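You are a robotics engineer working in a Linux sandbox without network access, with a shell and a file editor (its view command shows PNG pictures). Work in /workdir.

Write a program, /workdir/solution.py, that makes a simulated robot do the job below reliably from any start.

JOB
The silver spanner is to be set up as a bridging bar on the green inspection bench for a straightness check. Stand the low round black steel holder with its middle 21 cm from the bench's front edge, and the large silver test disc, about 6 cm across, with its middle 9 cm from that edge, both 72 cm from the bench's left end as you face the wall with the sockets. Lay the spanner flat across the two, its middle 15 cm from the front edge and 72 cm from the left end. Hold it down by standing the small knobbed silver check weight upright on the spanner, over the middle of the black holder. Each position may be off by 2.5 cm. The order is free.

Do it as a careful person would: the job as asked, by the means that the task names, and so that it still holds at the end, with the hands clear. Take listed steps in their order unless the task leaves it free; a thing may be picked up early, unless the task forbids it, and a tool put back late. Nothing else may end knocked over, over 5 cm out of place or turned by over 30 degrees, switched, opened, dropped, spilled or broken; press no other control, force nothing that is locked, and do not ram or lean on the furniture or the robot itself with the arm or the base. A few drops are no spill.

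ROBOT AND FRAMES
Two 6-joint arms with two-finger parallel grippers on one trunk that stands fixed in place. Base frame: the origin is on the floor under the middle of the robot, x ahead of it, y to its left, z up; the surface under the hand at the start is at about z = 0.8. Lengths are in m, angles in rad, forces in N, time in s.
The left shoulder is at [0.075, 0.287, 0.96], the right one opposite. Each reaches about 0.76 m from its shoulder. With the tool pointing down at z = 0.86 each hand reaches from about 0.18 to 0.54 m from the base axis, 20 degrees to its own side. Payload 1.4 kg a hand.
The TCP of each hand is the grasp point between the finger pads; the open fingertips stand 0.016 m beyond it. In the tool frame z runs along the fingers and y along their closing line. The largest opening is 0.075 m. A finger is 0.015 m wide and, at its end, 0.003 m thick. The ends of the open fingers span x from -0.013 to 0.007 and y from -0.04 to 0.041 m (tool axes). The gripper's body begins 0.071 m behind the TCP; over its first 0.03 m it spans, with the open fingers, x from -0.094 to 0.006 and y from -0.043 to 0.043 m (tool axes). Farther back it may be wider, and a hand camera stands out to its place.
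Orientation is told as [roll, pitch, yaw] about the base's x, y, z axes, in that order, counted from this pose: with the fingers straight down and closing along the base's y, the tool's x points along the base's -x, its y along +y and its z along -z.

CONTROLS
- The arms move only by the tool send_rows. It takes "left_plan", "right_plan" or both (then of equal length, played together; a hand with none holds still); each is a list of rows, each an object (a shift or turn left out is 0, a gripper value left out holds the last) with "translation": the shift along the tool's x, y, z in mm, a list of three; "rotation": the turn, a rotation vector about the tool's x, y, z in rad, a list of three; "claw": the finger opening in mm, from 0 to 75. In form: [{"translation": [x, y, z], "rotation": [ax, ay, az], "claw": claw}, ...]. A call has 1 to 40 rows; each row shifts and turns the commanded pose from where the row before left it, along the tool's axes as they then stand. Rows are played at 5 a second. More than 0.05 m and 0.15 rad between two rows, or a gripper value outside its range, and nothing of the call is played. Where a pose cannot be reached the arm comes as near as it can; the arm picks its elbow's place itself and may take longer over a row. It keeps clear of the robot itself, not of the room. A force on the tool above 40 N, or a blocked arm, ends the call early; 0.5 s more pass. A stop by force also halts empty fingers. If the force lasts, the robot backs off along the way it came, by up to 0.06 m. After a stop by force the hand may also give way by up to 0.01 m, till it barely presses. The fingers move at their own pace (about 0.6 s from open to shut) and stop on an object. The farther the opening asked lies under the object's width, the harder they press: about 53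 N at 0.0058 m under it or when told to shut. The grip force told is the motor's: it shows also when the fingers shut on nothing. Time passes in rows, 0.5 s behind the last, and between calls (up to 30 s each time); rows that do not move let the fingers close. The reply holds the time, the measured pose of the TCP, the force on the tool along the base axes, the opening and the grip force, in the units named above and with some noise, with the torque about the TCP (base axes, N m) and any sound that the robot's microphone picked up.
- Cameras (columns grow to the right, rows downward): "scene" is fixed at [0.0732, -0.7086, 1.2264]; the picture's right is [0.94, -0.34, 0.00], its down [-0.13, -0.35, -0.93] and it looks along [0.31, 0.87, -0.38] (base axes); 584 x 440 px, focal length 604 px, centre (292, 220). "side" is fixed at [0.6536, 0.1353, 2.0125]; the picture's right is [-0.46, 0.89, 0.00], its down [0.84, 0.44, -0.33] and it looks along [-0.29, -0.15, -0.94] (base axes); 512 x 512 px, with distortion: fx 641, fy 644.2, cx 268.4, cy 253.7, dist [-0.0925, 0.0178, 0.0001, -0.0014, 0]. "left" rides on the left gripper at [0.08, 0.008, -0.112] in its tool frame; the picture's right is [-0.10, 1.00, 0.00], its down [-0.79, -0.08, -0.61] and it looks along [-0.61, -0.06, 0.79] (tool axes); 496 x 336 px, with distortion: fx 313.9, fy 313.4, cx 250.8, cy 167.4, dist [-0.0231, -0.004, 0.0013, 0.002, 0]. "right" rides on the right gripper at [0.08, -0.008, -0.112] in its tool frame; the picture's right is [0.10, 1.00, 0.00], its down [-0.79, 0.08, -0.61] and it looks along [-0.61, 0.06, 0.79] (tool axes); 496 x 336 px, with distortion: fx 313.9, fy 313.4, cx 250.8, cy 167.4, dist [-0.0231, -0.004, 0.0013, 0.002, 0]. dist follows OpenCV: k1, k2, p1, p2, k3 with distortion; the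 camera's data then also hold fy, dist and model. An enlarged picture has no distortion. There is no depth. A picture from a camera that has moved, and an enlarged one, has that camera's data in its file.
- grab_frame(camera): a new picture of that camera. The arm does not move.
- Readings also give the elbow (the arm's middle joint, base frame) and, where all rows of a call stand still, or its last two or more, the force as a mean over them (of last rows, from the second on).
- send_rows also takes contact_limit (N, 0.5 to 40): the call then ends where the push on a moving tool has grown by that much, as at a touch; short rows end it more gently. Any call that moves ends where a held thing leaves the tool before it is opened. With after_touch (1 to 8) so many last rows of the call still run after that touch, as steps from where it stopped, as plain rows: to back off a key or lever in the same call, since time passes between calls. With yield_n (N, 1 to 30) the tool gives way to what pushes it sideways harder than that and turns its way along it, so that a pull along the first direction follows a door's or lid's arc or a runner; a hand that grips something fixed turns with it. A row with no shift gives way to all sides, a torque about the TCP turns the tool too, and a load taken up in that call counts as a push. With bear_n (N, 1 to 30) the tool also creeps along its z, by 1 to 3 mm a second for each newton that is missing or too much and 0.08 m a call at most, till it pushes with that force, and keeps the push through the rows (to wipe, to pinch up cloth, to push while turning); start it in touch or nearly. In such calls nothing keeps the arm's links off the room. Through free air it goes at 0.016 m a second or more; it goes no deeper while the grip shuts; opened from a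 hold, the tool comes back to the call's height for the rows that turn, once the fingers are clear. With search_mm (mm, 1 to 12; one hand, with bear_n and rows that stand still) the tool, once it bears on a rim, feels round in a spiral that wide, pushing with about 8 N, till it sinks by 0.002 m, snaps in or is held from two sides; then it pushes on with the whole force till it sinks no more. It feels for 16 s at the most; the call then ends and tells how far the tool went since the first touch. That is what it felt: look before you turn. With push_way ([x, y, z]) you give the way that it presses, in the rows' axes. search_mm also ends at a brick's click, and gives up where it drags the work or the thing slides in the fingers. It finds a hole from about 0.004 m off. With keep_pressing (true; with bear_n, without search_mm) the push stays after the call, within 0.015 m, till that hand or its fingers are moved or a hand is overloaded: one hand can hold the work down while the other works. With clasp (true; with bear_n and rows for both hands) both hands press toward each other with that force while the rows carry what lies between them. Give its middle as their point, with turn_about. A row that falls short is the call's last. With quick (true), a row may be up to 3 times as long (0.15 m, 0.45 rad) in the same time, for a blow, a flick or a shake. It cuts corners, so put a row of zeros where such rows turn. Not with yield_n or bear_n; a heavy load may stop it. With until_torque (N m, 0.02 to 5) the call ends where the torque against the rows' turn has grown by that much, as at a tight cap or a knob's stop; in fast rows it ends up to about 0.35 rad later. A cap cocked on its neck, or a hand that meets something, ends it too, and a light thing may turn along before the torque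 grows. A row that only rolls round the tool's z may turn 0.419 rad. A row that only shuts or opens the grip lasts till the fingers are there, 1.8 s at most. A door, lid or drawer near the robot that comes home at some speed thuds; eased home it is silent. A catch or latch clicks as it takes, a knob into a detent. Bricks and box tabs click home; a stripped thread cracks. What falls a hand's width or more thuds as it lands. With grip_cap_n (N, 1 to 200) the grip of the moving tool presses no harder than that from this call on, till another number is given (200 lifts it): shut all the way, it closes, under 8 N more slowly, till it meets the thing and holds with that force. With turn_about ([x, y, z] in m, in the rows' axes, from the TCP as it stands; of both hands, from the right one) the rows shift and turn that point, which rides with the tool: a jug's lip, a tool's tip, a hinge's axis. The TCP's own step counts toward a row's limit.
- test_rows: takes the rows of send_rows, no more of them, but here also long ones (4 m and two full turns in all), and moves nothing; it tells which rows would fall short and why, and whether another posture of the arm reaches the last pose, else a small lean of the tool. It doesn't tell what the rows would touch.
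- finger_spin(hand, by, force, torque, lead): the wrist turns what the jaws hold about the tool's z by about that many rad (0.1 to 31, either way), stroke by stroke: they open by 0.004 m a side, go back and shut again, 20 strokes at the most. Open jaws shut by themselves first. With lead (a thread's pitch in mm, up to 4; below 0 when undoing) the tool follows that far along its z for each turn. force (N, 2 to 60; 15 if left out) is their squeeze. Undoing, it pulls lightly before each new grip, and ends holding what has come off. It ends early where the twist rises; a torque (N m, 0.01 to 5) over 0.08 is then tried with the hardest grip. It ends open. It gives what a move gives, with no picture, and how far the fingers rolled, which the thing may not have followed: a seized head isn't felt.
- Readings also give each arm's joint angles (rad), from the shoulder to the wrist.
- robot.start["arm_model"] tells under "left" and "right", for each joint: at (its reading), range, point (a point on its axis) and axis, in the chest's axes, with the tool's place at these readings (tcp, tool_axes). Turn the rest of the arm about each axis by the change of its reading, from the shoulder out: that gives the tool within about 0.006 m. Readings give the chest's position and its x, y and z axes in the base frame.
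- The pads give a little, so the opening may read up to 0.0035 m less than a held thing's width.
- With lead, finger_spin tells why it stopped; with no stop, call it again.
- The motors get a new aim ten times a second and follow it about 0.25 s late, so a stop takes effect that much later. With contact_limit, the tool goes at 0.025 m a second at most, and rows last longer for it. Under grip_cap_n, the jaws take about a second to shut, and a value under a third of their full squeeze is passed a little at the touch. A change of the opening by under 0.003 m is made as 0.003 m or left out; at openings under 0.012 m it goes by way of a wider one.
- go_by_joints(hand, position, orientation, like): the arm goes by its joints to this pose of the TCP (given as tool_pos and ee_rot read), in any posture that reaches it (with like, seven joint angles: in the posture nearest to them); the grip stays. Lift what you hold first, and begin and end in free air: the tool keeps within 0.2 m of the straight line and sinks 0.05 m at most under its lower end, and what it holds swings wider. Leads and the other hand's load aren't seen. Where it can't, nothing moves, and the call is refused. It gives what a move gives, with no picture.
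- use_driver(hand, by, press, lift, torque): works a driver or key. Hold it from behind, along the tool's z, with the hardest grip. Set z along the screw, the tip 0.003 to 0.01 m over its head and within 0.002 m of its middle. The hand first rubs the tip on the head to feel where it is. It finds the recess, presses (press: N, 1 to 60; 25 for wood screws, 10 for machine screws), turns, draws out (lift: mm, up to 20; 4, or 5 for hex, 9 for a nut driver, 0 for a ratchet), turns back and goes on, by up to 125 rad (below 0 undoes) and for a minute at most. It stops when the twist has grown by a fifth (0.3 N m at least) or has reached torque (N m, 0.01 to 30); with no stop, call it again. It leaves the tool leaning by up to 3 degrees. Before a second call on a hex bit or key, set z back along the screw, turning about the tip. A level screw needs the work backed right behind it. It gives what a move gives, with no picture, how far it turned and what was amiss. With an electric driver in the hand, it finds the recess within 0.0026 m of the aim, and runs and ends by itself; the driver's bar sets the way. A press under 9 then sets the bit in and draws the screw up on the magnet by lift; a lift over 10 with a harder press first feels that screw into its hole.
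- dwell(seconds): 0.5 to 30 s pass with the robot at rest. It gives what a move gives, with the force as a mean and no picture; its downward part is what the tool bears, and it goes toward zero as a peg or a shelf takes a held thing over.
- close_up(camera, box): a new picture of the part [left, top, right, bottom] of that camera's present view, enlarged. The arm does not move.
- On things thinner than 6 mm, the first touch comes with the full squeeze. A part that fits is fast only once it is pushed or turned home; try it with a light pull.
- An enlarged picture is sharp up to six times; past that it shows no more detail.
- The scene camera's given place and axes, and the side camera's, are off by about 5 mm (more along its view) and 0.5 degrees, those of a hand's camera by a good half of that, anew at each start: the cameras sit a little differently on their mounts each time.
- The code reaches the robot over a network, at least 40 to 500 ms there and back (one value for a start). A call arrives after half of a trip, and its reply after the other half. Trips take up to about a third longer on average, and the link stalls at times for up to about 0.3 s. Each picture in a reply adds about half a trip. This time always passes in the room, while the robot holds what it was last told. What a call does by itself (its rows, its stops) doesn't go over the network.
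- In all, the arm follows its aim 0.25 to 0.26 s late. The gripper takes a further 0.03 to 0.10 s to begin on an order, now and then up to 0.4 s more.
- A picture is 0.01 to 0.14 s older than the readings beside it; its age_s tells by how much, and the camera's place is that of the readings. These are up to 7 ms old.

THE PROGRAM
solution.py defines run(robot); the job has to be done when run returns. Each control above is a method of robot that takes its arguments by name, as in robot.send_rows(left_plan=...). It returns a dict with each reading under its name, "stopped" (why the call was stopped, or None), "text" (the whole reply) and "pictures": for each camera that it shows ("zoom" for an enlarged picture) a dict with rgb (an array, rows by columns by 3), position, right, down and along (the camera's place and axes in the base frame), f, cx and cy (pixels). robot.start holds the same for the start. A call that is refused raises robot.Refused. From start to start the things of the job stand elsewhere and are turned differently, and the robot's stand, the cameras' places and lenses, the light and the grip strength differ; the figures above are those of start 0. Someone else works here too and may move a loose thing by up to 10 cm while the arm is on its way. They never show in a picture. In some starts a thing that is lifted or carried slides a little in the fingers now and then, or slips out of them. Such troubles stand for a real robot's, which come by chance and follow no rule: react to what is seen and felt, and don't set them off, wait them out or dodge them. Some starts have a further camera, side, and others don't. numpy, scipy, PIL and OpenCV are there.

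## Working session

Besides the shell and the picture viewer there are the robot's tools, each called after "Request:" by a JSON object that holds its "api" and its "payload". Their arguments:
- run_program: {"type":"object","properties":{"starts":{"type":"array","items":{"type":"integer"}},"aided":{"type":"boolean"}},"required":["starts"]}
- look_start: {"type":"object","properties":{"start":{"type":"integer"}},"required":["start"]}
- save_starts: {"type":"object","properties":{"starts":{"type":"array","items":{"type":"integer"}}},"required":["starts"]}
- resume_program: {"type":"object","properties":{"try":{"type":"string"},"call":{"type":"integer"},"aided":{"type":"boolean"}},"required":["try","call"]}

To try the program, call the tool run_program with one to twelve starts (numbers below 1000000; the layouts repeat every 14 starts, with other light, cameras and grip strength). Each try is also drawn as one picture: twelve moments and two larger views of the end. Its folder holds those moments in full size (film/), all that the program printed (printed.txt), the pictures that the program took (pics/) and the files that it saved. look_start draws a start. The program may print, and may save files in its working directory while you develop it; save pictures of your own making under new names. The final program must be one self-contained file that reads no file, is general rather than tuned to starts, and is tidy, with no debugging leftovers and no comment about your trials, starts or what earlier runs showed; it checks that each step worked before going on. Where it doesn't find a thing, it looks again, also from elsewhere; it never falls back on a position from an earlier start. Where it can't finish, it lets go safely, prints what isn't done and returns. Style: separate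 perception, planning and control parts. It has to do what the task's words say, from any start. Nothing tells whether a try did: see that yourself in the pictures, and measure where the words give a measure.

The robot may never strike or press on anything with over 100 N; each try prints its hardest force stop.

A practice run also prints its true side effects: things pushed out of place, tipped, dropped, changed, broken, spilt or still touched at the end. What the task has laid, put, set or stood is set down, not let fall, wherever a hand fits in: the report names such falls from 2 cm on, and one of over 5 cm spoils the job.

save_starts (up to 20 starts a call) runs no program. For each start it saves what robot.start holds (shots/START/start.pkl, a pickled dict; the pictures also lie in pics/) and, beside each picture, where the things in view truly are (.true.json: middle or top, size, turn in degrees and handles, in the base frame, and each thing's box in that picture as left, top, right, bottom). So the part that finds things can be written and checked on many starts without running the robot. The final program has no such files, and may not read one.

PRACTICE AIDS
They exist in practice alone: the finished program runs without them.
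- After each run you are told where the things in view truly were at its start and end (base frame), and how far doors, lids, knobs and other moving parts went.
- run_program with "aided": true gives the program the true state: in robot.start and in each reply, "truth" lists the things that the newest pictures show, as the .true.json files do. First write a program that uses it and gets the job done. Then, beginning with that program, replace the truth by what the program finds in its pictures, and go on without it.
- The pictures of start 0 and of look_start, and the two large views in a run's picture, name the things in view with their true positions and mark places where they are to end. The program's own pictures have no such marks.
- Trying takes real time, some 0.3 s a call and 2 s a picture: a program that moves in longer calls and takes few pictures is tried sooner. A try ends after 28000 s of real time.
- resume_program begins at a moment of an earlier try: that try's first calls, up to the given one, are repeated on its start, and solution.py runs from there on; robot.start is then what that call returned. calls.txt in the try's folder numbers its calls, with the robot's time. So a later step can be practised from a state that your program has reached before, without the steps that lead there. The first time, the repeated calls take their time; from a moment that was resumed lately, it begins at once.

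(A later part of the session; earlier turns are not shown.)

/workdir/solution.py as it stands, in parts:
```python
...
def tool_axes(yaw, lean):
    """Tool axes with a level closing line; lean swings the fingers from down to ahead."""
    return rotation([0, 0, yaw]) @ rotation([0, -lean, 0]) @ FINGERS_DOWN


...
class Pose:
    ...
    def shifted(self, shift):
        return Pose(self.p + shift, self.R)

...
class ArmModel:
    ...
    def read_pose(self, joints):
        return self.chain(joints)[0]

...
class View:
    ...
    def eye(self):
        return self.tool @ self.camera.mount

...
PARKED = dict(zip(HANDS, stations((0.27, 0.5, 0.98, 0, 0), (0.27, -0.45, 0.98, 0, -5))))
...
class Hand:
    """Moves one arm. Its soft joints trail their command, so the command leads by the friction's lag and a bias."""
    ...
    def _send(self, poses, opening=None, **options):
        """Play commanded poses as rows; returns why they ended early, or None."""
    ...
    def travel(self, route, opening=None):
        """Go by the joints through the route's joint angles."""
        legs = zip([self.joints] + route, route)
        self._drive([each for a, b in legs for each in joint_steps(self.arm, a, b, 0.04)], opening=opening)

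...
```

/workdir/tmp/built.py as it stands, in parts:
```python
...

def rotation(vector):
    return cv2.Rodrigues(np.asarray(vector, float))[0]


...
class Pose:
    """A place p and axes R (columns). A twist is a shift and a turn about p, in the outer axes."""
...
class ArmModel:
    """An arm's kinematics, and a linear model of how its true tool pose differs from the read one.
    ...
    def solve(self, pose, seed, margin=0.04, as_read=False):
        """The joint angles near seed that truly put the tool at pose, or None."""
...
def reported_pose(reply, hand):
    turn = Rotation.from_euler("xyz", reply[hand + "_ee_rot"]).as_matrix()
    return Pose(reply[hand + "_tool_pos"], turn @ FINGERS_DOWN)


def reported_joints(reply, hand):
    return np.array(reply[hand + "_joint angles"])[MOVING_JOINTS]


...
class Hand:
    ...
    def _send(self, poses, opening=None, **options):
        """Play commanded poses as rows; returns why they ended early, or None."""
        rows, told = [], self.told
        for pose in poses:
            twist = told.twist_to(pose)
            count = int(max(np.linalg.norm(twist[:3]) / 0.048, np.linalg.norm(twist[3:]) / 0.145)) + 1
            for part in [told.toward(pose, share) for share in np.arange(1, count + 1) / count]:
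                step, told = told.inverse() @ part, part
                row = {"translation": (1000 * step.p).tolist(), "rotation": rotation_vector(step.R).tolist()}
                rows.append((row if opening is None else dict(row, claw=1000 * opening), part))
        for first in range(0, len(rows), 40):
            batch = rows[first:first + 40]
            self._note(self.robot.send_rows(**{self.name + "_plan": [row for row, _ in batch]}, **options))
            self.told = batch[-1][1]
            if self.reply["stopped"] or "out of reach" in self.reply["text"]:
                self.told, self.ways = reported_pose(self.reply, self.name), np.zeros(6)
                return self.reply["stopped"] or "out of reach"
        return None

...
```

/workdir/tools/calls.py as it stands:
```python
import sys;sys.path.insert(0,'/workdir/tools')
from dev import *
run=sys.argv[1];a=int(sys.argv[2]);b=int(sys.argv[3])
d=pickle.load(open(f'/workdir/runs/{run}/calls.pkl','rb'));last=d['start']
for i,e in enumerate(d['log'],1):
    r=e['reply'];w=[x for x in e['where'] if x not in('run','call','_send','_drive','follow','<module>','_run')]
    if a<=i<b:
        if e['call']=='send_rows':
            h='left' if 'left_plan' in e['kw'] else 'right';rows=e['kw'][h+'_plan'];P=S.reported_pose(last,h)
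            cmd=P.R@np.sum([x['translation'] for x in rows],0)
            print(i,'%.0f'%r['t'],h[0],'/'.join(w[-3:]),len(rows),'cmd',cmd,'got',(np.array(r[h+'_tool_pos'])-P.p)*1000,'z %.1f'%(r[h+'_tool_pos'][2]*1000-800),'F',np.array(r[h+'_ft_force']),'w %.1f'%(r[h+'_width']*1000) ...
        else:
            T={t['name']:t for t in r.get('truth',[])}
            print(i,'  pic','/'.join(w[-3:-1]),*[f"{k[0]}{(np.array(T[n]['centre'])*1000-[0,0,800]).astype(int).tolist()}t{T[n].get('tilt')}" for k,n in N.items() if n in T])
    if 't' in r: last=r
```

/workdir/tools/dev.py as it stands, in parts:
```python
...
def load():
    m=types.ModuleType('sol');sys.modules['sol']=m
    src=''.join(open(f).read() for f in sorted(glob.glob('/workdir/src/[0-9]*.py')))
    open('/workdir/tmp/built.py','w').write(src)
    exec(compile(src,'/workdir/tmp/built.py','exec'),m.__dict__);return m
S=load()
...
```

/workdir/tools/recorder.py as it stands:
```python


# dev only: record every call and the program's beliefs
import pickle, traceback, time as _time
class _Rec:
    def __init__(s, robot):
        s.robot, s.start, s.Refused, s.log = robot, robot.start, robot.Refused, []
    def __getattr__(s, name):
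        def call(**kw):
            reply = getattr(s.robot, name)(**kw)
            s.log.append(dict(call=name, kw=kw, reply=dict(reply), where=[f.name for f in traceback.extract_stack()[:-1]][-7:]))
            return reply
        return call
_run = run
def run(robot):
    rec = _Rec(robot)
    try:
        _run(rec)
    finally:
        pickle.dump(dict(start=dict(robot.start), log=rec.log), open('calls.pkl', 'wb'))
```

```bash
cd /workdir && python3 tools/calls.py 008_start0 104 251 | grep -v settle | sed 's/_run_code\///; s/h\[444, -53, 9\]t0 d\[318, -53, 7\]t0//' | cut -c1-170
```

```text
104 162 r transfer/move 5 cmd [-4.4  2.8 77.5] got [-6.9  1.6 71.1] z 110.0 F [ 0.4 -2.  -4.1] w 74.6 
105   pic transfer/look  s[475, 92, 4]t1 w[369, -214, 18]t0
106 168 r park/go/travel 14 cmd [  66.8 -455.4  -73.8] got [ -42.2 -433.1   68.3] z 178.3 F [-1.   1.7 -1.1] w 74.6 
107 172 l reach/go/travel 16 cmd [ 262.2 -412.6 -106.6] got [ 165.  -456.3 -104. ] z 76.0 F [ 3.4 -0.6  1.5] w 44.9 
108   pic reach/look  s[475, 92, 4]t1 w[369, -214, 18]t0
109 175 l transfer/reach/move 5 cmd [  6.6   7.9 -33.6] got [  4.4   6.5 -32.1] z 43.9 F [-6.   1.5  2.3] w 44.9 
113   pic reach/look  s[475, 92, 4]t1 w[369, -214, 18]t0
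114 182 l transfer/reach/move 3 cmd [ -0.2  -1.8 -24.8] got [  3.   -3.6 -13.9] z 23.1 F [-0.5  0.2  2.5] w 44.9 
118   pic reach/look  s[475, 92, 4]t1 w[369, -214, 18]t0
119 188 l transfer/reach/move 2 cmd [-2.2  2.5 -7.1] got [-0.8  1.3 -4. ] z 17.7 F [ 3.1 -0.7  1.7] w 44.9 
120 189 l transfer/lower/move 1 cmd [-0.6 -0.8  0. ] got [-0.4 -0.5  0. ] z 17.7 F [-1.2 -0.9  2. ] w 44.9 
121 191 l transfer/lower/move 1 cmd [-0.  -0.4 -1.5] got [0.3 0.3 0.1] z 17.8 F [ 0.5 -1.   3.2] w 44.9 
122 192 l transfer/lower/move 1 cmd [ 0.   0.5 -1.5] got [ 0.3  0.1 -0.4] z 17.4 F [ 1.8 -1.7  2.9] w 44.9 
123 193 l transfer/lower/move 1 cmd [-0.   0.  -1.5] got [-0.1 -0.1 -0.1] z 17.3 F [ 3.3 -1.3  4.4] w 44.9 
124 194 l transfer/lower/move 1 cmd [-0.   0.  -1.5] got [ 0.  -0.1 -0.1] z 17.2 F [ 2.8 -2.1  4.8] w 44.9 
125 196 l transfer/grip 1 cmd [0. 0. 0.] got [ 0.7 -0.1  0.3] z 17.5 F [ 2.1 -1.4  4.7] w 12.5 
126   pic transfer  s[475, 93, 4]t1 w[369, -214, 18]t0
127 199 l transfer/move 4 cmd [ 1.5 -3.6 44.2] got [-2.4 -0.5 26.4] z 43.9 F [-0.2  0.2 -0.3] w 0.0 stopped in row 4 (left hand): the held thing left the tool; 
128 201 l transfer/grip 1 cmd [0. 0. 0.] got [0.1 0.2 0.1] z 44.0 F [-1.5  1.   0. ] w 45.4 
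129 203 l transfer/move 5 cmd [-5.8 -2.4 66.3] got [-7.9 -0.6 57.2] z 101.2 F [-1.6  1.5 -2.5] w 45.4 
130 205 l search/go/travel 3 cmd [-47.2  11.1  35. ] got [-41.8  14.6  39.6] z 140.8 F [ 1.4 -0.6 -0.4] w 75.0 
131   pic search  s[473, 94, 4]t1 w[369, -214, 18]t0
132 208 l reach/go/travel 3 cmd [ 48.8 -14.7 -68.1] got [ 44.4 -13.3 -60.1] z 80.7 F [-10.5   4.2  -0.7] w 44.9 
133   pic reach/look  s[473, 94, 4]t1 w[369, -214, 18]t0
134 211 l transfer/reach/move 5 cmd [  0.    3.3 -42.4] got [  3.4   3.4 -38.9] z 41.8 F [-3.7  0.9 -0.3] w 44.9 
138   pic reach/look  s[473, 94, 4]t1 w[369, -214, 18]t0
139 218 l transfer/reach/move 3 cmd [ -2.3   1.  -30. ] got [  0.    0.  -19.8] z 22.5 F [-6.3  2.5  1.4] w 44.9 
141   pic reach/look  s[473, 94, 4]t1 w[369, -214, 18]t0
142 222 l transfer/reach/move 2 cmd [0.1 3.1 2.3] got [ 0.4  0.9 -2.8] z 18.0 F [ 1.6 -1.2  1. ] w 44.9 
143 223 l transfer/lower/move 1 cmd [-1.6 -3.3  0. ] got [-1.  -1.1  0.2] z 18.2 F [ 5.1 -1.2  0.4] w 44.9 
144 224 l transfer/lower/move 1 cmd [ -2.8   5.3 -10.2] got [-0.3  1.8 -0.7] z 17.5 F [ 2.6 -1.5  4.1] w 44.9 
145 225 l transfer/lower/move 1 cmd [ 0.1 -4.1 -1.5] got [-0.6 -1.4  0.2] z 17.7 F [ 4.1 -1.1  4.6] w 45.1 
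146 226 l transfer/lower/move 1 cmd [ 0.6  0.7 -1.6] got [ 0.   0.4 -0.3] z 17.4 F [-3.8  2.9  3. ] w 44.9 
147 228 l transfer/grip 1 cmd [0. 0. 0.] got [ 0.5  0.  -0.1] z 17.3 F [-5.1  1.6  3.2] w 12.5 
148   pic transfer  s[473, 94, 4]t1 w[369, -214, 18]t0
149 230 l transfer/move 4 cmd [ 2.3 -1.3 43.4] got [-2.   0.  25.2] z 42.5 F [ 6.2 -4.  -1. ] w 12.5 
151   pic transfer  s[469, 96, 31]t3 w[369, -214, 18]t0
152 235 l transfer 9 cmd [ -93.3 -150.5    1.3] got [-42.1 -72.2   4.2] z 50.3 F [ 1.3 -0.4 -0.3] w 0.0 stopped in row 5 (left hand): the held thing left the tool; 
153 236 l transfer/grip 1 cmd [0. 0. 0.] got [ 0.3  0.4 -0.1] z 50.2 F [ 1.8 -0.8  1.2] w 45.4 
154 238 l transfer/move 5 cmd [-3.9 -2.7 71.1] got [-6.   1.5 61.6] z 111.8 F [-0.8  1.3 -3.2] w 45.4 
155 240 l search/go/travel 3 cmd [-46.6   8.3  27. ] got [-44.   11.5  30.5] z 142.3 F [-0.7  1.4 -2.5] w 75.0 
156   pic search  s[448, 51, 4]t1 w[369, -214, 18]t0
157 245 l park/go/travel 15 cmd [-45.4 493.2   4.3] got [-104.3  467.6   38.5] z 180.8 F [3.  1.7 0.4] w 75.0 
158 251 r reach/go/travel 19 cmd [179.  532.4 -90.1] got [168.3 533.7 -90.8] z 88.2 F [6.1 6.8 2.4] w 44.7 
159   pic reach/look  s[448, 51, 4]t1 w[369, -214, 18]t0
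160 254 r transfer/reach/move 5 cmd [  4.3  -6.1 -38.6] got [  2.   -7.4 -42.1] z 46.1 F [1.  1.7 0.4] w 44.7 
164   pic reach/look  s[448, 51, 4]t1 w[369, -214, 18]t0
165 261 r transfer/reach/move 3 cmd [  8.9  -0.7 -20.7] got [  6.7   1.9 -17.7] z 33.0 F [0.8 1.8 1.2] w 44.7 
169   pic reach/look  s[448, 51, 4]t1 w[369, -214, 18]t0
170 267 r transfer/reach/move 2 cmd [ 2.6 -5.1 -0.5] got [ 1.8 -2.2  0.4] z 28.3 F [ 5.5  5.2 -0.6] w 44.7 
171 269 r transfer/lower/move 1 cmd [-2.9  3.1 -0. ] got [-1.4  1.2 -0.3] z 28.0 F [-0.2 -0.3 -0.4] w 44.7 
172 270 r transfer/lower/move 1 cmd [ -2.3  -4.2 -12. ] got [-1.1 -1.7 -0.4] z 27.6 F [-0.5  0.   1.2] w 44.7 
173 271 r transfer/lower/move 1 cmd [ 3.4 -0.3 -1.2] got [ 1.2  0.1 -0.6] z 27.0 F [-7.8 -7.5  0.7] w 44.7 
174 272 r transfer/lower/move 1 cmd [-2.   1.7 -1.5] got [-0.6  1.1  0.1] z 27.1 F [3.1 4.8 3. ] w 44.7 
175 274 r transfer/grip 1 cmd [0. 0. 0.] got [0.8 0.  0.1] z 27.2 F [-0.5  0.3  2. ] w 12.5 
176   pic transfer  s[448, 52, 4]t1 w[369, -214, 18]t0
177 276 r transfer/move 4 cmd [ 2.7  2.2 48.7] got [-2.  -2.8 26.2] z 53.4 F [ 2.   1.8 -2.2] w 12.5 
181   pic transfer  s[449, 52, 37]t0 w[369, -214, 18]t0
182 284 r transfer 7 cmd [ -62.5 -109.9   -1.2] got [ -72.5 -102.6   -6.6] z 54.9 F [ 4.5  5.9 -0.7] w 12.5 
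183   pic transfer  s[377, -49, 31]t5 w[369, -214, 18]t0
184 286 r transfer/move 4 cmd [-2.7 -0.3  2.7] got [-2.6 -2.   3.9] z 58.8 F [3.4 3.1 0.7] w 12.5 
188   pic transfer  s[380, -52, 34]t9 w[369, -214, 18]t0
189 292 r transfer/lower/move 3 cmd [ -1.   -0.1 -14.5] got [ 0.6  0.  -4.6] z 53.2 F [0.  0.3 3. ] w 12.5 
190 294 r transfer/lower/move 1 cmd [-2.1  2.6 -1.5] got [-1.7  1.4 -4.2] z 49.0 F [2.9 0.7 2.1] w 12.5 
191 295 r transfer/lower/move 1 cmd [ 2.1 -2.  -1.4] got [ 1.5 -1.7 -1.5] z 47.5 F [0.9 1.5 2.1] w 12.5 
192 296 r transfer/lower/move 1 cmd [-3.4  1.2 -2.1] got [-1.6  1.  -0.7] z 46.8 F [-1.2 -2.3  2.4] w 12.5 
193 298 r transfer/lower/move 1 cmd [ 3.4 -1.6 -0.9] got [ 1.2 -1.1 -1.4] z 45.4 F [0.3 1.  1.4] w 12.5 
194 299 r transfer/lower/move 1 cmd [-2.1  2.5 -1.6] got [-1.   1.5 -0.7] z 44.7 F [ 1.  -0.2  2.4] w 12.5 
195 300 r transfer/lower/move 1 cmd [ 2.1 -2.5 -1.5] got [ 1.1 -1.5 -1.2] z 43.5 F [-1.   0.6  3.7] w 12.5 
196 301 r transfer/lower/move 1 cmd [1.2 5.8 2.3] got [-0.7  1.1 -0.7] z 42.8 F [-2.8 -2.4  2.5] w 12.5 
197 302 r transfer/lower/move 1 cmd [-3.4 -3.3 -5.2] got [-0.5  0.7 -0.3] z 42.5 F [0.4 0.7 8. ] w 12.5 
198 304 r transfer/grip 1 cmd [0. 0. 0.] got [-0.4 -1.5 -6. ] z 36.5 F [ 1.4 -0.4  1.8] w 45.4 
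199 306 r transfer/move 6 cmd [-9.9  1.8 67.9] got [-12.5  -1.1  58.1] z 94.6 F [ 1.3 -0.4 -2.1] w 45.4 
200   pic transfer/look  s[380, -52, 20]t1 w[369, -214, 18]t0
201 310 r reach/go/travel 5 cmd [ -17.7 -171.1  -20.4] got [   3.6 -171.7   -3.3] z 91.3 F [ 6.3  3.2 -0.4] w 55.4 
202   pic reach/look  s[380, -52, 20]t1 w[369, -214, 18]t0
203 313 r transfer/reach/move 5 cmd [  3.7   1.5 -43.2] got [  1.9   1.6 -38.5] z 52.8 F [-0.9  0.3  1.9] w 55.4 
207   pic reach/look  s[380, -52, 20]t1 w[369, -214, 18]t0
208 320 r transfer/reach/move 3 cmd [  0.4  -1.  -27.7] got [  1.8  -0.3 -23.2] z 30.5 F [-0.9 -0.1  1.6] w 55.4 
212   pic reach/look  s[380, -52, 20]t1 w[369, -214, 18]t0
213 326 r transfer/reach/move 2 cmd [ 2.5  3.2 -2.8] got [ 2.9  2.4 -0.7] z 29.8 F [-2.6  0.1  0.4] w 55.4 
214 328 r transfer/grip 1 cmd [0. 0. 0.] got [ 0.1  0.  -0.1] z 29.7 F [-3.3 -1.9  0.7] w 23.0 
215   pic transfer  s[380, -52, 20]t1 w[369, -213, 18]t0
216 330 r transfer/move 3 cmd [ 7.4 -0.9 30.4] got [ 3.5 -0.7 22.2] z 51.9 F [ 1.8  1.7 -3. ] w 23.0 
217   pic transfer  s[380, -52, 20]t1 w[372, -213, 39]t2
218 334 r transfer 9 cmd [ 66.3 169.2   8.6] got [ 69.6 166.6  14.6] z 66.5 F [1.5 0.3 0.1] w 0.0 stopped in row 9 (right hand): the held thing left the tool;
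219 336 r transfer/grip 1 cmd [0. 0. 0.] got [ 0.3  0.  -0.1] z 66.4 F [ 1.4  1.3 -0.6] w 55.2 
220 338 r transfer/move 5 cmd [-5.9  2.8 70.7] got [-7.1 -1.  60.3] z 126.7 F [-1.8 -3.  -2.9] w 55.2 
221 340 r search/go/travel 3 cmd [-12.5 -11.2   4.9] got [-8.7 -6.1 17.2] z 143.9 F [-10.4  -5.9  -4.3] w 75.0 
222   pic search  s[380, -52, 20]t1 w[426, -100, 18]t0
223 344 r reach/go/travel 8 cmd [-42.3 -52.8 -26.5] got [-18.3 -66.1 -52.9] z 91.0 F [ 6.2  4.  -0.2] w 55.0 
224   pic reach/look  s[380, -52, 20]t1 w[426, -100, 18]t0
225 347 r transfer/reach/move 5 cmd [  4.8  13.  -40.8] got [  6.1  12.7 -33.9] z 57.1 F [-0.4 -0.6  2.2] w 55.0 
229   pic reach/look  s[380, -52, 20]t1 w[426, -100, 18]t0
230 354 r transfer/reach/move 4 cmd [  3.6  11.3 -28.5] got [  0.9  10.2 -24.9] z 33.1 F [-3.4 -1.7  2.4] w 55.0 
234   pic reach/look  s[380, -52, 20]t1 w[426, -100, 18]t0
235 361 r transfer/reach/move 3 cmd [ 4.8  9.3 -5.3] got [4.3 6.3 0.2] z 35.8 F [-5.  -2.7  0.2] w 55.0 
236 362 r transfer/grip 1 cmd [0. 0. 0.] got [-0.3  0.9  0.3] z 36.1 F [-1.6 -1.5  2.1] w 23.0 
237   pic transfer  s[380, -52, 20]t1 w[426, -99, 18]t0
238 365 r transfer/move 4 cmd [ 4.6  7.6 25.3] got [ 3.4  7.1 23.1] z 59.2 F [-3.4 -2.   0. ] w 23.0 
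239   pic transfer  s[380, -52, 20]t1 w[429, -93, 42]t4
240 368 r transfer 8 cmd [-12.7  54.9   8.1] got [19.6 41.4  9.5] z 68.7 F [-4.5 -4.7 -0.9] w 23.0 
241   pic transfer  s[380, -52, 20]t1 w[448, -52, 48]t2
242 371 r transfer/move 1 cmd [-2.6  1.  -1. ] got [-3.1  0.6 -1.2] z 67.5 F [-5.2 -4.5 -0.6] w 23.0 
243   pic transfer  s[380, -52, 20]t1 w[445, -52, 47]t3
244 373 r transfer/lower/move 3 cmd [ -1.6  -1.  -10.3] got [ 0.4  1.9 -5.1] z 62.4 F [-1.9 -2.2  1.1] w 23.0 
245 374 r transfer/lower/move 1 cmd [ 1.5 -2.3 -1.7] got [ 1.8 -0.2  0.1] z 62.5 F [ 0.2 -0.2  1.4] w 23.0 
246 375 r transfer/lower/move 1 cmd [ 0.   0.  -1.5] got [0.5 0.1 0.1] z 62.6 F [ 0.1 -1.3  2.1] w 23.0 
247 377 r transfer/grip 1 cmd [0. 0. 0.] got [-0.1  0.2  0. ] z 62.6 F [-0.2 -0.3  0.9] w 55.0 
248 379 r transfer/move 6 cmd [-11.9  -0.2  75.7] got [-14.2  -3.   61.2] z 123.8 F [ 1.  -0.2 -3. ] w 55.0 
249   pic transfer/look  s[380, -52, 20]t1 w[447, -49, 41]t1
250 384 r park/go/travel 15 cmd [ -91.  -454.7  -95. ] got [-165.4 -422.9   58.1] z 181.9 F [ 0.3  0.2 -1.4] w 75.0 
```

```bash
cd /workdir && cat > tools/joints.py <<'E'
from dev import *
def joint_log(run):
    d=pickle.load(open(f'/workdir/runs/{run}/calls.pkl','rb'));st=d['start'];out={h:[] for h in S.HANDS}
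    arms={h:S.ArmModel(st,h) for h in S.HANDS};told={h:S.reported_pose(st,h) for h in S.HANDS};q={h:S.reported_joints(st,h) for h in S.HANDS}
    for i,e in enumerate(d['log'],1):
        if e['call']!='send_rows': continue
        r=e['reply'];h='left' if 'left_plan' in e['kw'] else 'right';path=[]
        for row in e['kw'][h+'_plan']:
            told[h]=told[h]@S.Pose(np.array(row.get('translation',[0,0,0]))/1000,S.rotation(row.get('rotation',[0,0,0])))
            s=arms[h].solve(told[h],q[h],margin=-0.05,as_read=True);q[h]=q[h] if s is None else s;path.append(q[h])
        m=S.reported_joints(r,h);mp=arms[h].solve(S.reported_pose(r,h),m,margin=-.05,as_read=True)
        stop=bool(r['stopped']) or 'out of reach' in r['text']
        out[h].append(dict(i=i,path=np.array(path),cmd=q[h],meas=m,fine=m if mp is None else mp,where=e['where'],stop=stop,w=r[h+'_width'],F=r[h+'_ft_force'],t=r['t']))
        if stop: told[h]=S.reported_pose(r,h)
    return out,arms
E
cat > tmp/t11.py <<'E'
import sys;sys.path.insert(0,'tools')
from joints import *
np.set_printoptions(precision=0,formatter={'float':lambda x:'%4.0f'%x})
L,arms=joint_log('008_start0')
for h,rng in (('right',(37,50)),('right',(73,86)),('right',(201,214)),('left',(107,119))):
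    l=L[h]
    for a,b in zip(l,l[1:]):
        if rng[0]<=b['i']<rng[1]: print(b['i'],'dcmd',(b['cmd']-a['cmd'])*1000,'dmeas',(b['meas']-a['meas'])*1000,'off',(b['cmd']-b['meas'])*1000)
print(np.round(np.std([x['fine']-x['meas'] for x in L['right']],0)*1000,2).tolist(),np.round(np.mean([x['fine']-x['meas'] for x in L['right']],0)*1000,2).tolist())
E
python3 tmp/t11.py
```

```text
38 dcmd [ -32  361   18 -1196  532 -101] dmeas [ -33  338   21 -1176  520  -92] off [  -4   12   -4   -8    4   -7]
40 dcmd [ -12   82    6 -102   -1   -7] dmeas [ -13   84    2  -91    2   -7] off [  -3   10   -0  -19    2   -7]
41 dcmd [  10  -22    6  -11    1    1] dmeas [   4   -2    0  -19    0   -2] off [   3  -10    6  -11    2   -4]
42 dcmd [ -11   -0    7   16  -10   12] dmeas [  -4    0    7    3   -2    5] off [  -4  -10    6    2   -6    3]
43 dcmd [   9   -2    0    4   -0  -14] dmeas [   4    0    3    5   -2   -3] off [   1  -12    3    0   -4   -8]
45 dcmd [ -18   85  -46  -51   -6   -9] dmeas [ -12   63  -41  -33   -3   -7] off [  -5   10   -2  -18   -7  -10]
46 dcmd [   1    2   21   -9   -4   -1] dmeas [   0    2    6  -15   -4   -4] off [  -4   11   13  -12   -7   -7]
47 dcmd [   9    1    2   14   10   13] dmeas [   5    2    9    0    0    2] off [  -0   10    6    2    4    4]
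48 dcmd [ -12    1  -24    8   -1    0] dmeas [  -7    0   -9   10    0    0] off [  -5   11   -9   -0    3    4]
73 dcmd [-187 -414  914 -941  132   62] dmeas [-185 -381  868 -911  124   60] off [  -4  -17   19  -15    1    1]
75 dcmd [  -4   73   75 -135    1  -23] dmeas [  -5   46   82 -136    0  -20] off [  -2   11   12  -14    3   -3]
76 dcmd [   0    8  -19    1    2   17] dmeas [  -2   10    0  -11    1    9] off [  -0    9   -7   -2    4    6]
77 dcmd [  10   -0   -9   22    2  -12] dmeas [   5    0  -13   21    0    0] off [   4    9   -2   -1    5   -6]
78 dcmd [ -12  -22   18  -15    0   -2] dmeas [  -5   -2   13  -12    0   -5] off [  -2  -12    3   -4    6   -3]
80 dcmd [  -1   71    5  -59    0    1] dmeas [  -2   44   14  -59    4    0] off [  -1   16   -7   -5    2   -1]
81 dcmd [  10    6  -18   -4  -11   -0] dmeas [   6   12  -23    0   -5    0] off [   3    9   -2   -9   -4   -1]
82 dcmd [ -11  -26   30   -3   11   12] dmeas [  -6   -2   23   -6    1    5] off [  -3  -15    5   -6    6    5]
83 dcmd [  10   -4  -19   13   -0  -15] dmeas [   6   -3   -4    2    4   -3] off [   1  -16  -10    5    2   -7]
85 dcmd [  -1   36  -16  -10  -11   -3] dmeas [  -2    7  -16   -3   -7   -6] off [   1   13  -10   -2   -2   -4]
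201 dcmd [-500 -193  234   48 -339 -733] dmeas [-494 -195  211   54 -324 -724] off [  -1  -11    5    6  -17   -2]
203 dcmd [   1  104   70 -155   -6   -1] dmeas [  -1   84   71 -145  -11   -7] off [   1    9    4   -4  -12    4]
204 dcmd [  10  -22   -0   -3   13   17] dmeas [   7   -2    6   -8    7   14] off [   4  -11   -2    0   -6    7]
205 dcmd [ -14    0  -17   13  -11  -19] dmeas [  -7    0   -9   10   -3  -11] off [  -3  -11  -11    4  -14   -1]
206 dcmd [   9    1   17  -13   10   14] dmeas [   7    0    5  -10    1    9] off [  -1  -10    1    1   -6    5]
208 dcmd [  -0   80   28  -83    1  -13] dmeas [  -4   64   28  -84    0   -9] off [   3    7    1    2   -5    1]
209 dcmd [   1  -24  -15   10    2   16] dmeas [   4   -7   -2    7    4   11] off [   0  -10  -11    5   -7    6]
210 dcmd [  -1   22   15  -14  -10  -15] dmeas [  -2    4    6  -14   -5   -7] off [   2    8   -2    5  -12   -2]
211 dcmd [   0   -1  -16   13   13    0] dmeas [  -2    2    0    3    5   -4] off [   4    4  -18   15   -4    2]
213 dcmd [   0   14   -3  -16  -10   16] dmeas [   2    8   -9   -7   -4    9] off [   2   10  -12    6  -10    9]
107 dcmd [1212  345 -142 -368   46  696] dmeas [1213  349 -157 -361   33  705] off [  -1    3   20  -11    5    1]
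109 dcmd [ -18   32   78 -117    8  -16] dmeas [ -12   21   91 -119   11  -12] off [  -7   14    7   -9    2   -3]
110 dcmd [  10   11  -27   12  -10   15] dmeas [   3   13  -12    2   -4   10] off [  -0   12   -8    1   -4    2]
111 dcmd [ -11  -21   -2    2   10  -15] dmeas [  -7    0  -14   12    4   -7] off [  -4   -9    5  -10    2   -6]
112 dcmd [  13   -0   24  -16   -0   15] dmeas [   5    1   31  -26    0    4] off [   4  -10   -2    0    2    4]
114 dcmd [   0   50   12  -46  -14  -16] dmeas [   2   30    3  -39   -7   -2] off [   2    9    7   -7   -5  -10]
115 dcmd [ -10    0    8   -7   -0   -3] dmeas [  -3    0   11  -10    0  -11] off [  -5   10    4   -4   -5   -2]
116 dcmd [  10    1  -17   11    1   16] dmeas [   3    0   -2    5    0   14] off [   2   11  -11    2   -4    0]
117 dcmd [ -10    2   -3   -0    1  -18] dmeas [  -3    2   -5    0    0  -12] off [  -4   10   -9    2   -4   -6]
[0.72, 0.84, 1.34, 1.42, 1.01, 0.92] [0.04, 1.05, 0.04, -0.95, -0.1, -0.23]
```

```bash
cd /workdir && cat > tmp/exp1.py <<'E'
def _experiment(robot):
    h = Hand(robot, "right"); l = Hand(robot, "left")
    l.travel([l.arm.solve(PARKED["left"], l.joints)])
    P = Pose([0.5, -0.12, 0.90], tool_axes(0.2, 0.5))
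    q0 = h.arm.solve(P, h.joints); h.travel([q0])
    rng = np.random.default_rng(1)
    for k in range(8):
        h._send([h.told.shifted(rng.normal(size=3) * 0.005)])
        for j in range(3): h._send([h.told])
    q = h.arm.solve(h.told, h.joints, as_read=True)
    for j in (1, 2, 3):
        for d in [1] * 8 + [-1] * 14:
            q = q + np.eye(6)[j] * d * 0.003
            h._send([h.arm.read_pose(q)])
run = _experiment
E
cat src/[0-9]*.py tmp/exp1.py tools/recorder.py > solution.py
```

```text
(no output)
```

Request:
{"api": "run_program", "payload": {"starts": [0], "aided": true}}

```text
start 0: the program ran to its end; ended at 125 s after 100 calls; force stops 0; side effects: none; picture: runs/009_start0/film.png
truly, at the start (base frame, m): threaded bolt holder middle [0.573, -0.055, 0.809], turned -36.0 degrees; inspection bench front top [0.37, -0.05, 0.8], turned -90.0 degrees; hardness test block middle [0.496, -0.141, 0.807], turned -96.0 degrees; spanner middle [0.475, 0.092, 0.804], turned 0.0 degrees; check weight middle [0.369, -0.214, 0.818], turned 127.0 degrees; m-twenty-four gauged nut middle [0.63, -0.145, 0.855], turned -90.0 degrees; m-sixteen test stud middle [0.64, 0.113, 0.933], turned -90.0 degrees; m-twenty gauged nut middle [0.63, -0.07, 0.854], turned -90.0 degrees; m-sixteen test stud middle [0.64, 0.183, 0.933], turned -90.0 degrees; m-sixteen gauged nut middle [0.63, 0.005, 0.853], turned -90.0 degrees; m-sixteen test stud middle [0.64, 0.253, 0.933], turned -90.0 degrees; sorting tray middle [0.62, -0.34, 0.815], turned -90.0 degrees; stud rack middle [0.64, 0.183, 0.834], turned -90.0 degrees; bare steel zero plate middle [0.56, 0.338, 0.807], turned -83.0 degrees
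truly, at the end (base frame, m): threaded bolt holder middle [0.573, -0.055, 0.809], turned -36.0 degrees; inspection bench front top [0.37, -0.05, 0.8], turned -90.0 degrees; hardness test block middle [0.496, -0.056, 0.807], turned -95.0 degrees; spanner middle [0.475, 0.092, 0.804], turned 0.0 degrees; check weight middle [0.369, -0.214, 0.818], turned 127.0 degrees; m-twenty-four gauged nut middle [0.63, -0.145, 0.855], turned -90.0 degrees; m-twenty gauged nut middle [0.63, -0.07, 0.854], turned -90.0 degrees; m-sixteen gauged nut middle [0.63, 0.005, 0.853], turned -90.0 degrees; m-sixteen test stud middle [0.64, 0.113, 0.933], turned -90.0 degrees; sorting tray middle [0.62, -0.34, 0.815], turned -90.0 degrees; m-sixteen test stud middle [0.64, 0.183, 0.933], turned -90.0 degrees; stud rack middle [0.64, 0.183, 0.834], turned -90.0 degrees; m-sixteen hex nut middle [0.572, 0.503, 0.81], turned -54.0 degrees; m-sixteen hex nut middle [0.572, 0.441, 0.81], turned -67.0 degrees; m-sixteen hex nut middle [0.572, 0.565, 0.81], turned -38.0 degrees; torque checker power switch middle [0.842, -0.162, 0.872], turned to 0.0 degrees (shut 0.0, open 90.0)
truly, parts that move: torque checker power switch turns from 0 (shut) to 90 (open) degrees: 0 at the start, 0 to 0 on the way, 0 at the end; coating thickness gauge power switch turns from 0 (shut) to 90 (open) degrees: 0 at the start, 0 to 0 on the way, 0 at the end
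```

```bash
cd /workdir && cat > tmp/t12.py <<'E'
import sys;sys.path.insert(0,'tools')
from joints import *
np.set_printoptions(precision=0,formatter={'float':lambda x:'%3.0f'%x})
L,arms=joint_log('009_start0');l=L['right']
for a,b in list(zip(l,l[1:]))[:24]:
    print(b['i'],'dcmd',(b['cmd']-a['cmd'])*1000,'dmeas',(b['meas']-a['meas'])*1000,'off',(b['cmd']-b['meas'])*1000)
for k,j in enumerate((1,2,3)):
    s=l[32+22*k:32+22*k+23];print('joint',j)
    print(' cmd ',np.array([x['cmd'][j]-s[0]['cmd'][j] for x in s])*1000)
    for jj in (1,2,3): print(' m',jj,' ',np.array([x['meas'][jj]-s[0]['meas'][jj] for x in s])*1000)
E
python3 tmp/t12.py
```

```text
3 dcmd [  7  11 -24  13   3   6] dmeas [  2  14 -22   7   2   0] off [ -1   9   0  -5   7  -2]
4 dcmd [  0   0   0   0   0   0] dmeas [  0   0   0   0   0   0] off [ -1   9   0  -5   7  -2]
5 dcmd [  0   0   0   0   0   0] dmeas [  0   0   0   0   0   0] off [ -1   9   0  -5   7  -2]
6 dcmd [  0   0   0   0   0   0] dmeas [  0   0   0   0   0   0] off [ -1   9   0  -5   7  -2]
7 dcmd [ 15 -18  18   1   7  14] dmeas [ 12  -2   3   5   7  10] off [  3  -7  16  -9   7   1]
8 dcmd [  0   0   0   0   0   0] dmeas [  0   0   0   0   0   0] off [  3  -7  16  -9   7   1]
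9 dcmd [  0   0   0   0   0   0] dmeas [  0   0   0   0   0   0] off [  3  -7  16  -9   7   1]
10 dcmd [  0   0   0   0   0   0] dmeas [  0   0   0   0   0   0] off [  3  -7  16  -9   7   1]
11 dcmd [  9  -6   2   5   4   8] dmeas [  9   0   2   2   3   6] off [  2 -13  15  -6   8   3]
12 dcmd [  0   0   0   0   0   0] dmeas [  0   0   0   0   0   0] off [  2 -13  15  -6   8   3]
13 dcmd [  0   0   0   0   0   0] dmeas [  0   0   2   0   0   0] off [  2 -13  13  -6   8   3]
14 dcmd [  0   0   0   0   0   0] dmeas [  0   0   0   0   0   0] off [  2 -13  13  -6   8   3]
15 dcmd [ -1   3 -16  13  -1  -1] dmeas [  0   0  -4  14   0   0] off [  1 -10   2  -7   8   2]
16 dcmd [  0   0   0   0   0   0] dmeas [  0   0   0   0   0   0] off [  1 -10   2  -7   8   2]
17 dcmd [  0   0   0   0   0   0] dmeas [  0   0   0   0   0   0] off [  1 -10   2  -7   8   2]
18 dcmd [  0   0   0   0   0   0] dmeas [  0   0   0   0   0   0] off [  1 -10   2  -7   8   2]
19 dcmd [  2 -12  29 -16   1   2] dmeas [  0  -4  14 -11   0   0] off [  3 -18  16 -12   9   4]
20 dcmd [  0   0   0   0   0   0] dmeas [  0   2   2   0   0   1] off [  3 -20  14 -12   9   3]
21 dcmd [  0   0   0   0   0   0] dmeas [  0  -2   0   0   0   0] off [  3 -18  14 -12   9   3]
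22 dcmd [  0   0   0   0   0   0] dmeas [  0   0   0   0   0   0] off [  3 -18  14 -12   9   3]
23 dcmd [ -2  12 -13   0  -1  -2] dmeas [  0   0   0  -1   0  -1] off [  1  -6   1 -11   8   2]
24 dcmd [  0   0   0   0   0   0] dmeas [  0   2   0  -6   2   0] off [  1  -8   1  -5   6   2]
25 dcmd [  0   0   0   0   0   0] dmeas [  0  -2   0   0   0   0] off [  1  -6   1  -5   6   2]
26 dcmd [  0   0   0   0   0   0] dmeas [  0   0   0   0   0   0] off [  1  -6   1  -5   6   2]
joint 1
 cmd  [  0   3   6   9  12  15  18  21  24  21  18  15  12   9   6   3  -0  -3  -6  -9 -12 -15 -18]
 m 1   [  0   0   0   0   0   0   0   2   0   0   0   0   0   0   0  -2  -2  -2  -3  -7  -7 -12 -16]
 m 2   [  0   0   0  -5  -5  -5  -5  -3  -3  -3 -10 -14 -14 -14 -14 -10 -10 -10  -8  -8  -8  -8  -8]
 m 3   [  0   0  -3   7   6   4   2   6   6   6   9  12   7   7   7   2   2   4   4   0   2  -1  -1]
joint 2
 cmd  [  0   3   6   9  12  15  18  21  24  21  18  15  12   9   6   3   0  -3  -6  -9 -12 -15 -18]
 m 1   [  0   0  -3  -3  -3  -3  -3  -5  -5  -5  -5  -5  -7  -5  -7  -7  -7  -7  -7  -7  -7  -8  -8]
 m 2   [  0   3   7   8   8   8  14  22  24  22  24  17  10  10  10  10   7   0  -4  -4 -11 -11 -14]
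 m 3   [  0  -2  -4  -4   8   8   5   1   0   1   1   5  10  10  -2  -2   3   7   8   8   8   8   8]
joint 3
 cmd  [  0   3   6   9  12  15  18  21  24  21  18  15  12   9   6   3   0  -3  -6  -9 -12 -15 -18]
 m 1   [  0   0   0   0   0   0   0   0   0   0   0   0   0   0   0   0  -2  -2  -2  -2  -2  -2  -2]
 m 2   [  0   0   0   0   0   0  -2  -2  -2  -2  -4  -4  -7  -9 -11 -11  -5  -5  -5  -5  -7  -7  -7]
 m 3   [  0   0   0   0   4   4  16  18  18  16  18  18  16  18  18  16  -1  -1  -1  -1  -8  -8  -8]
```

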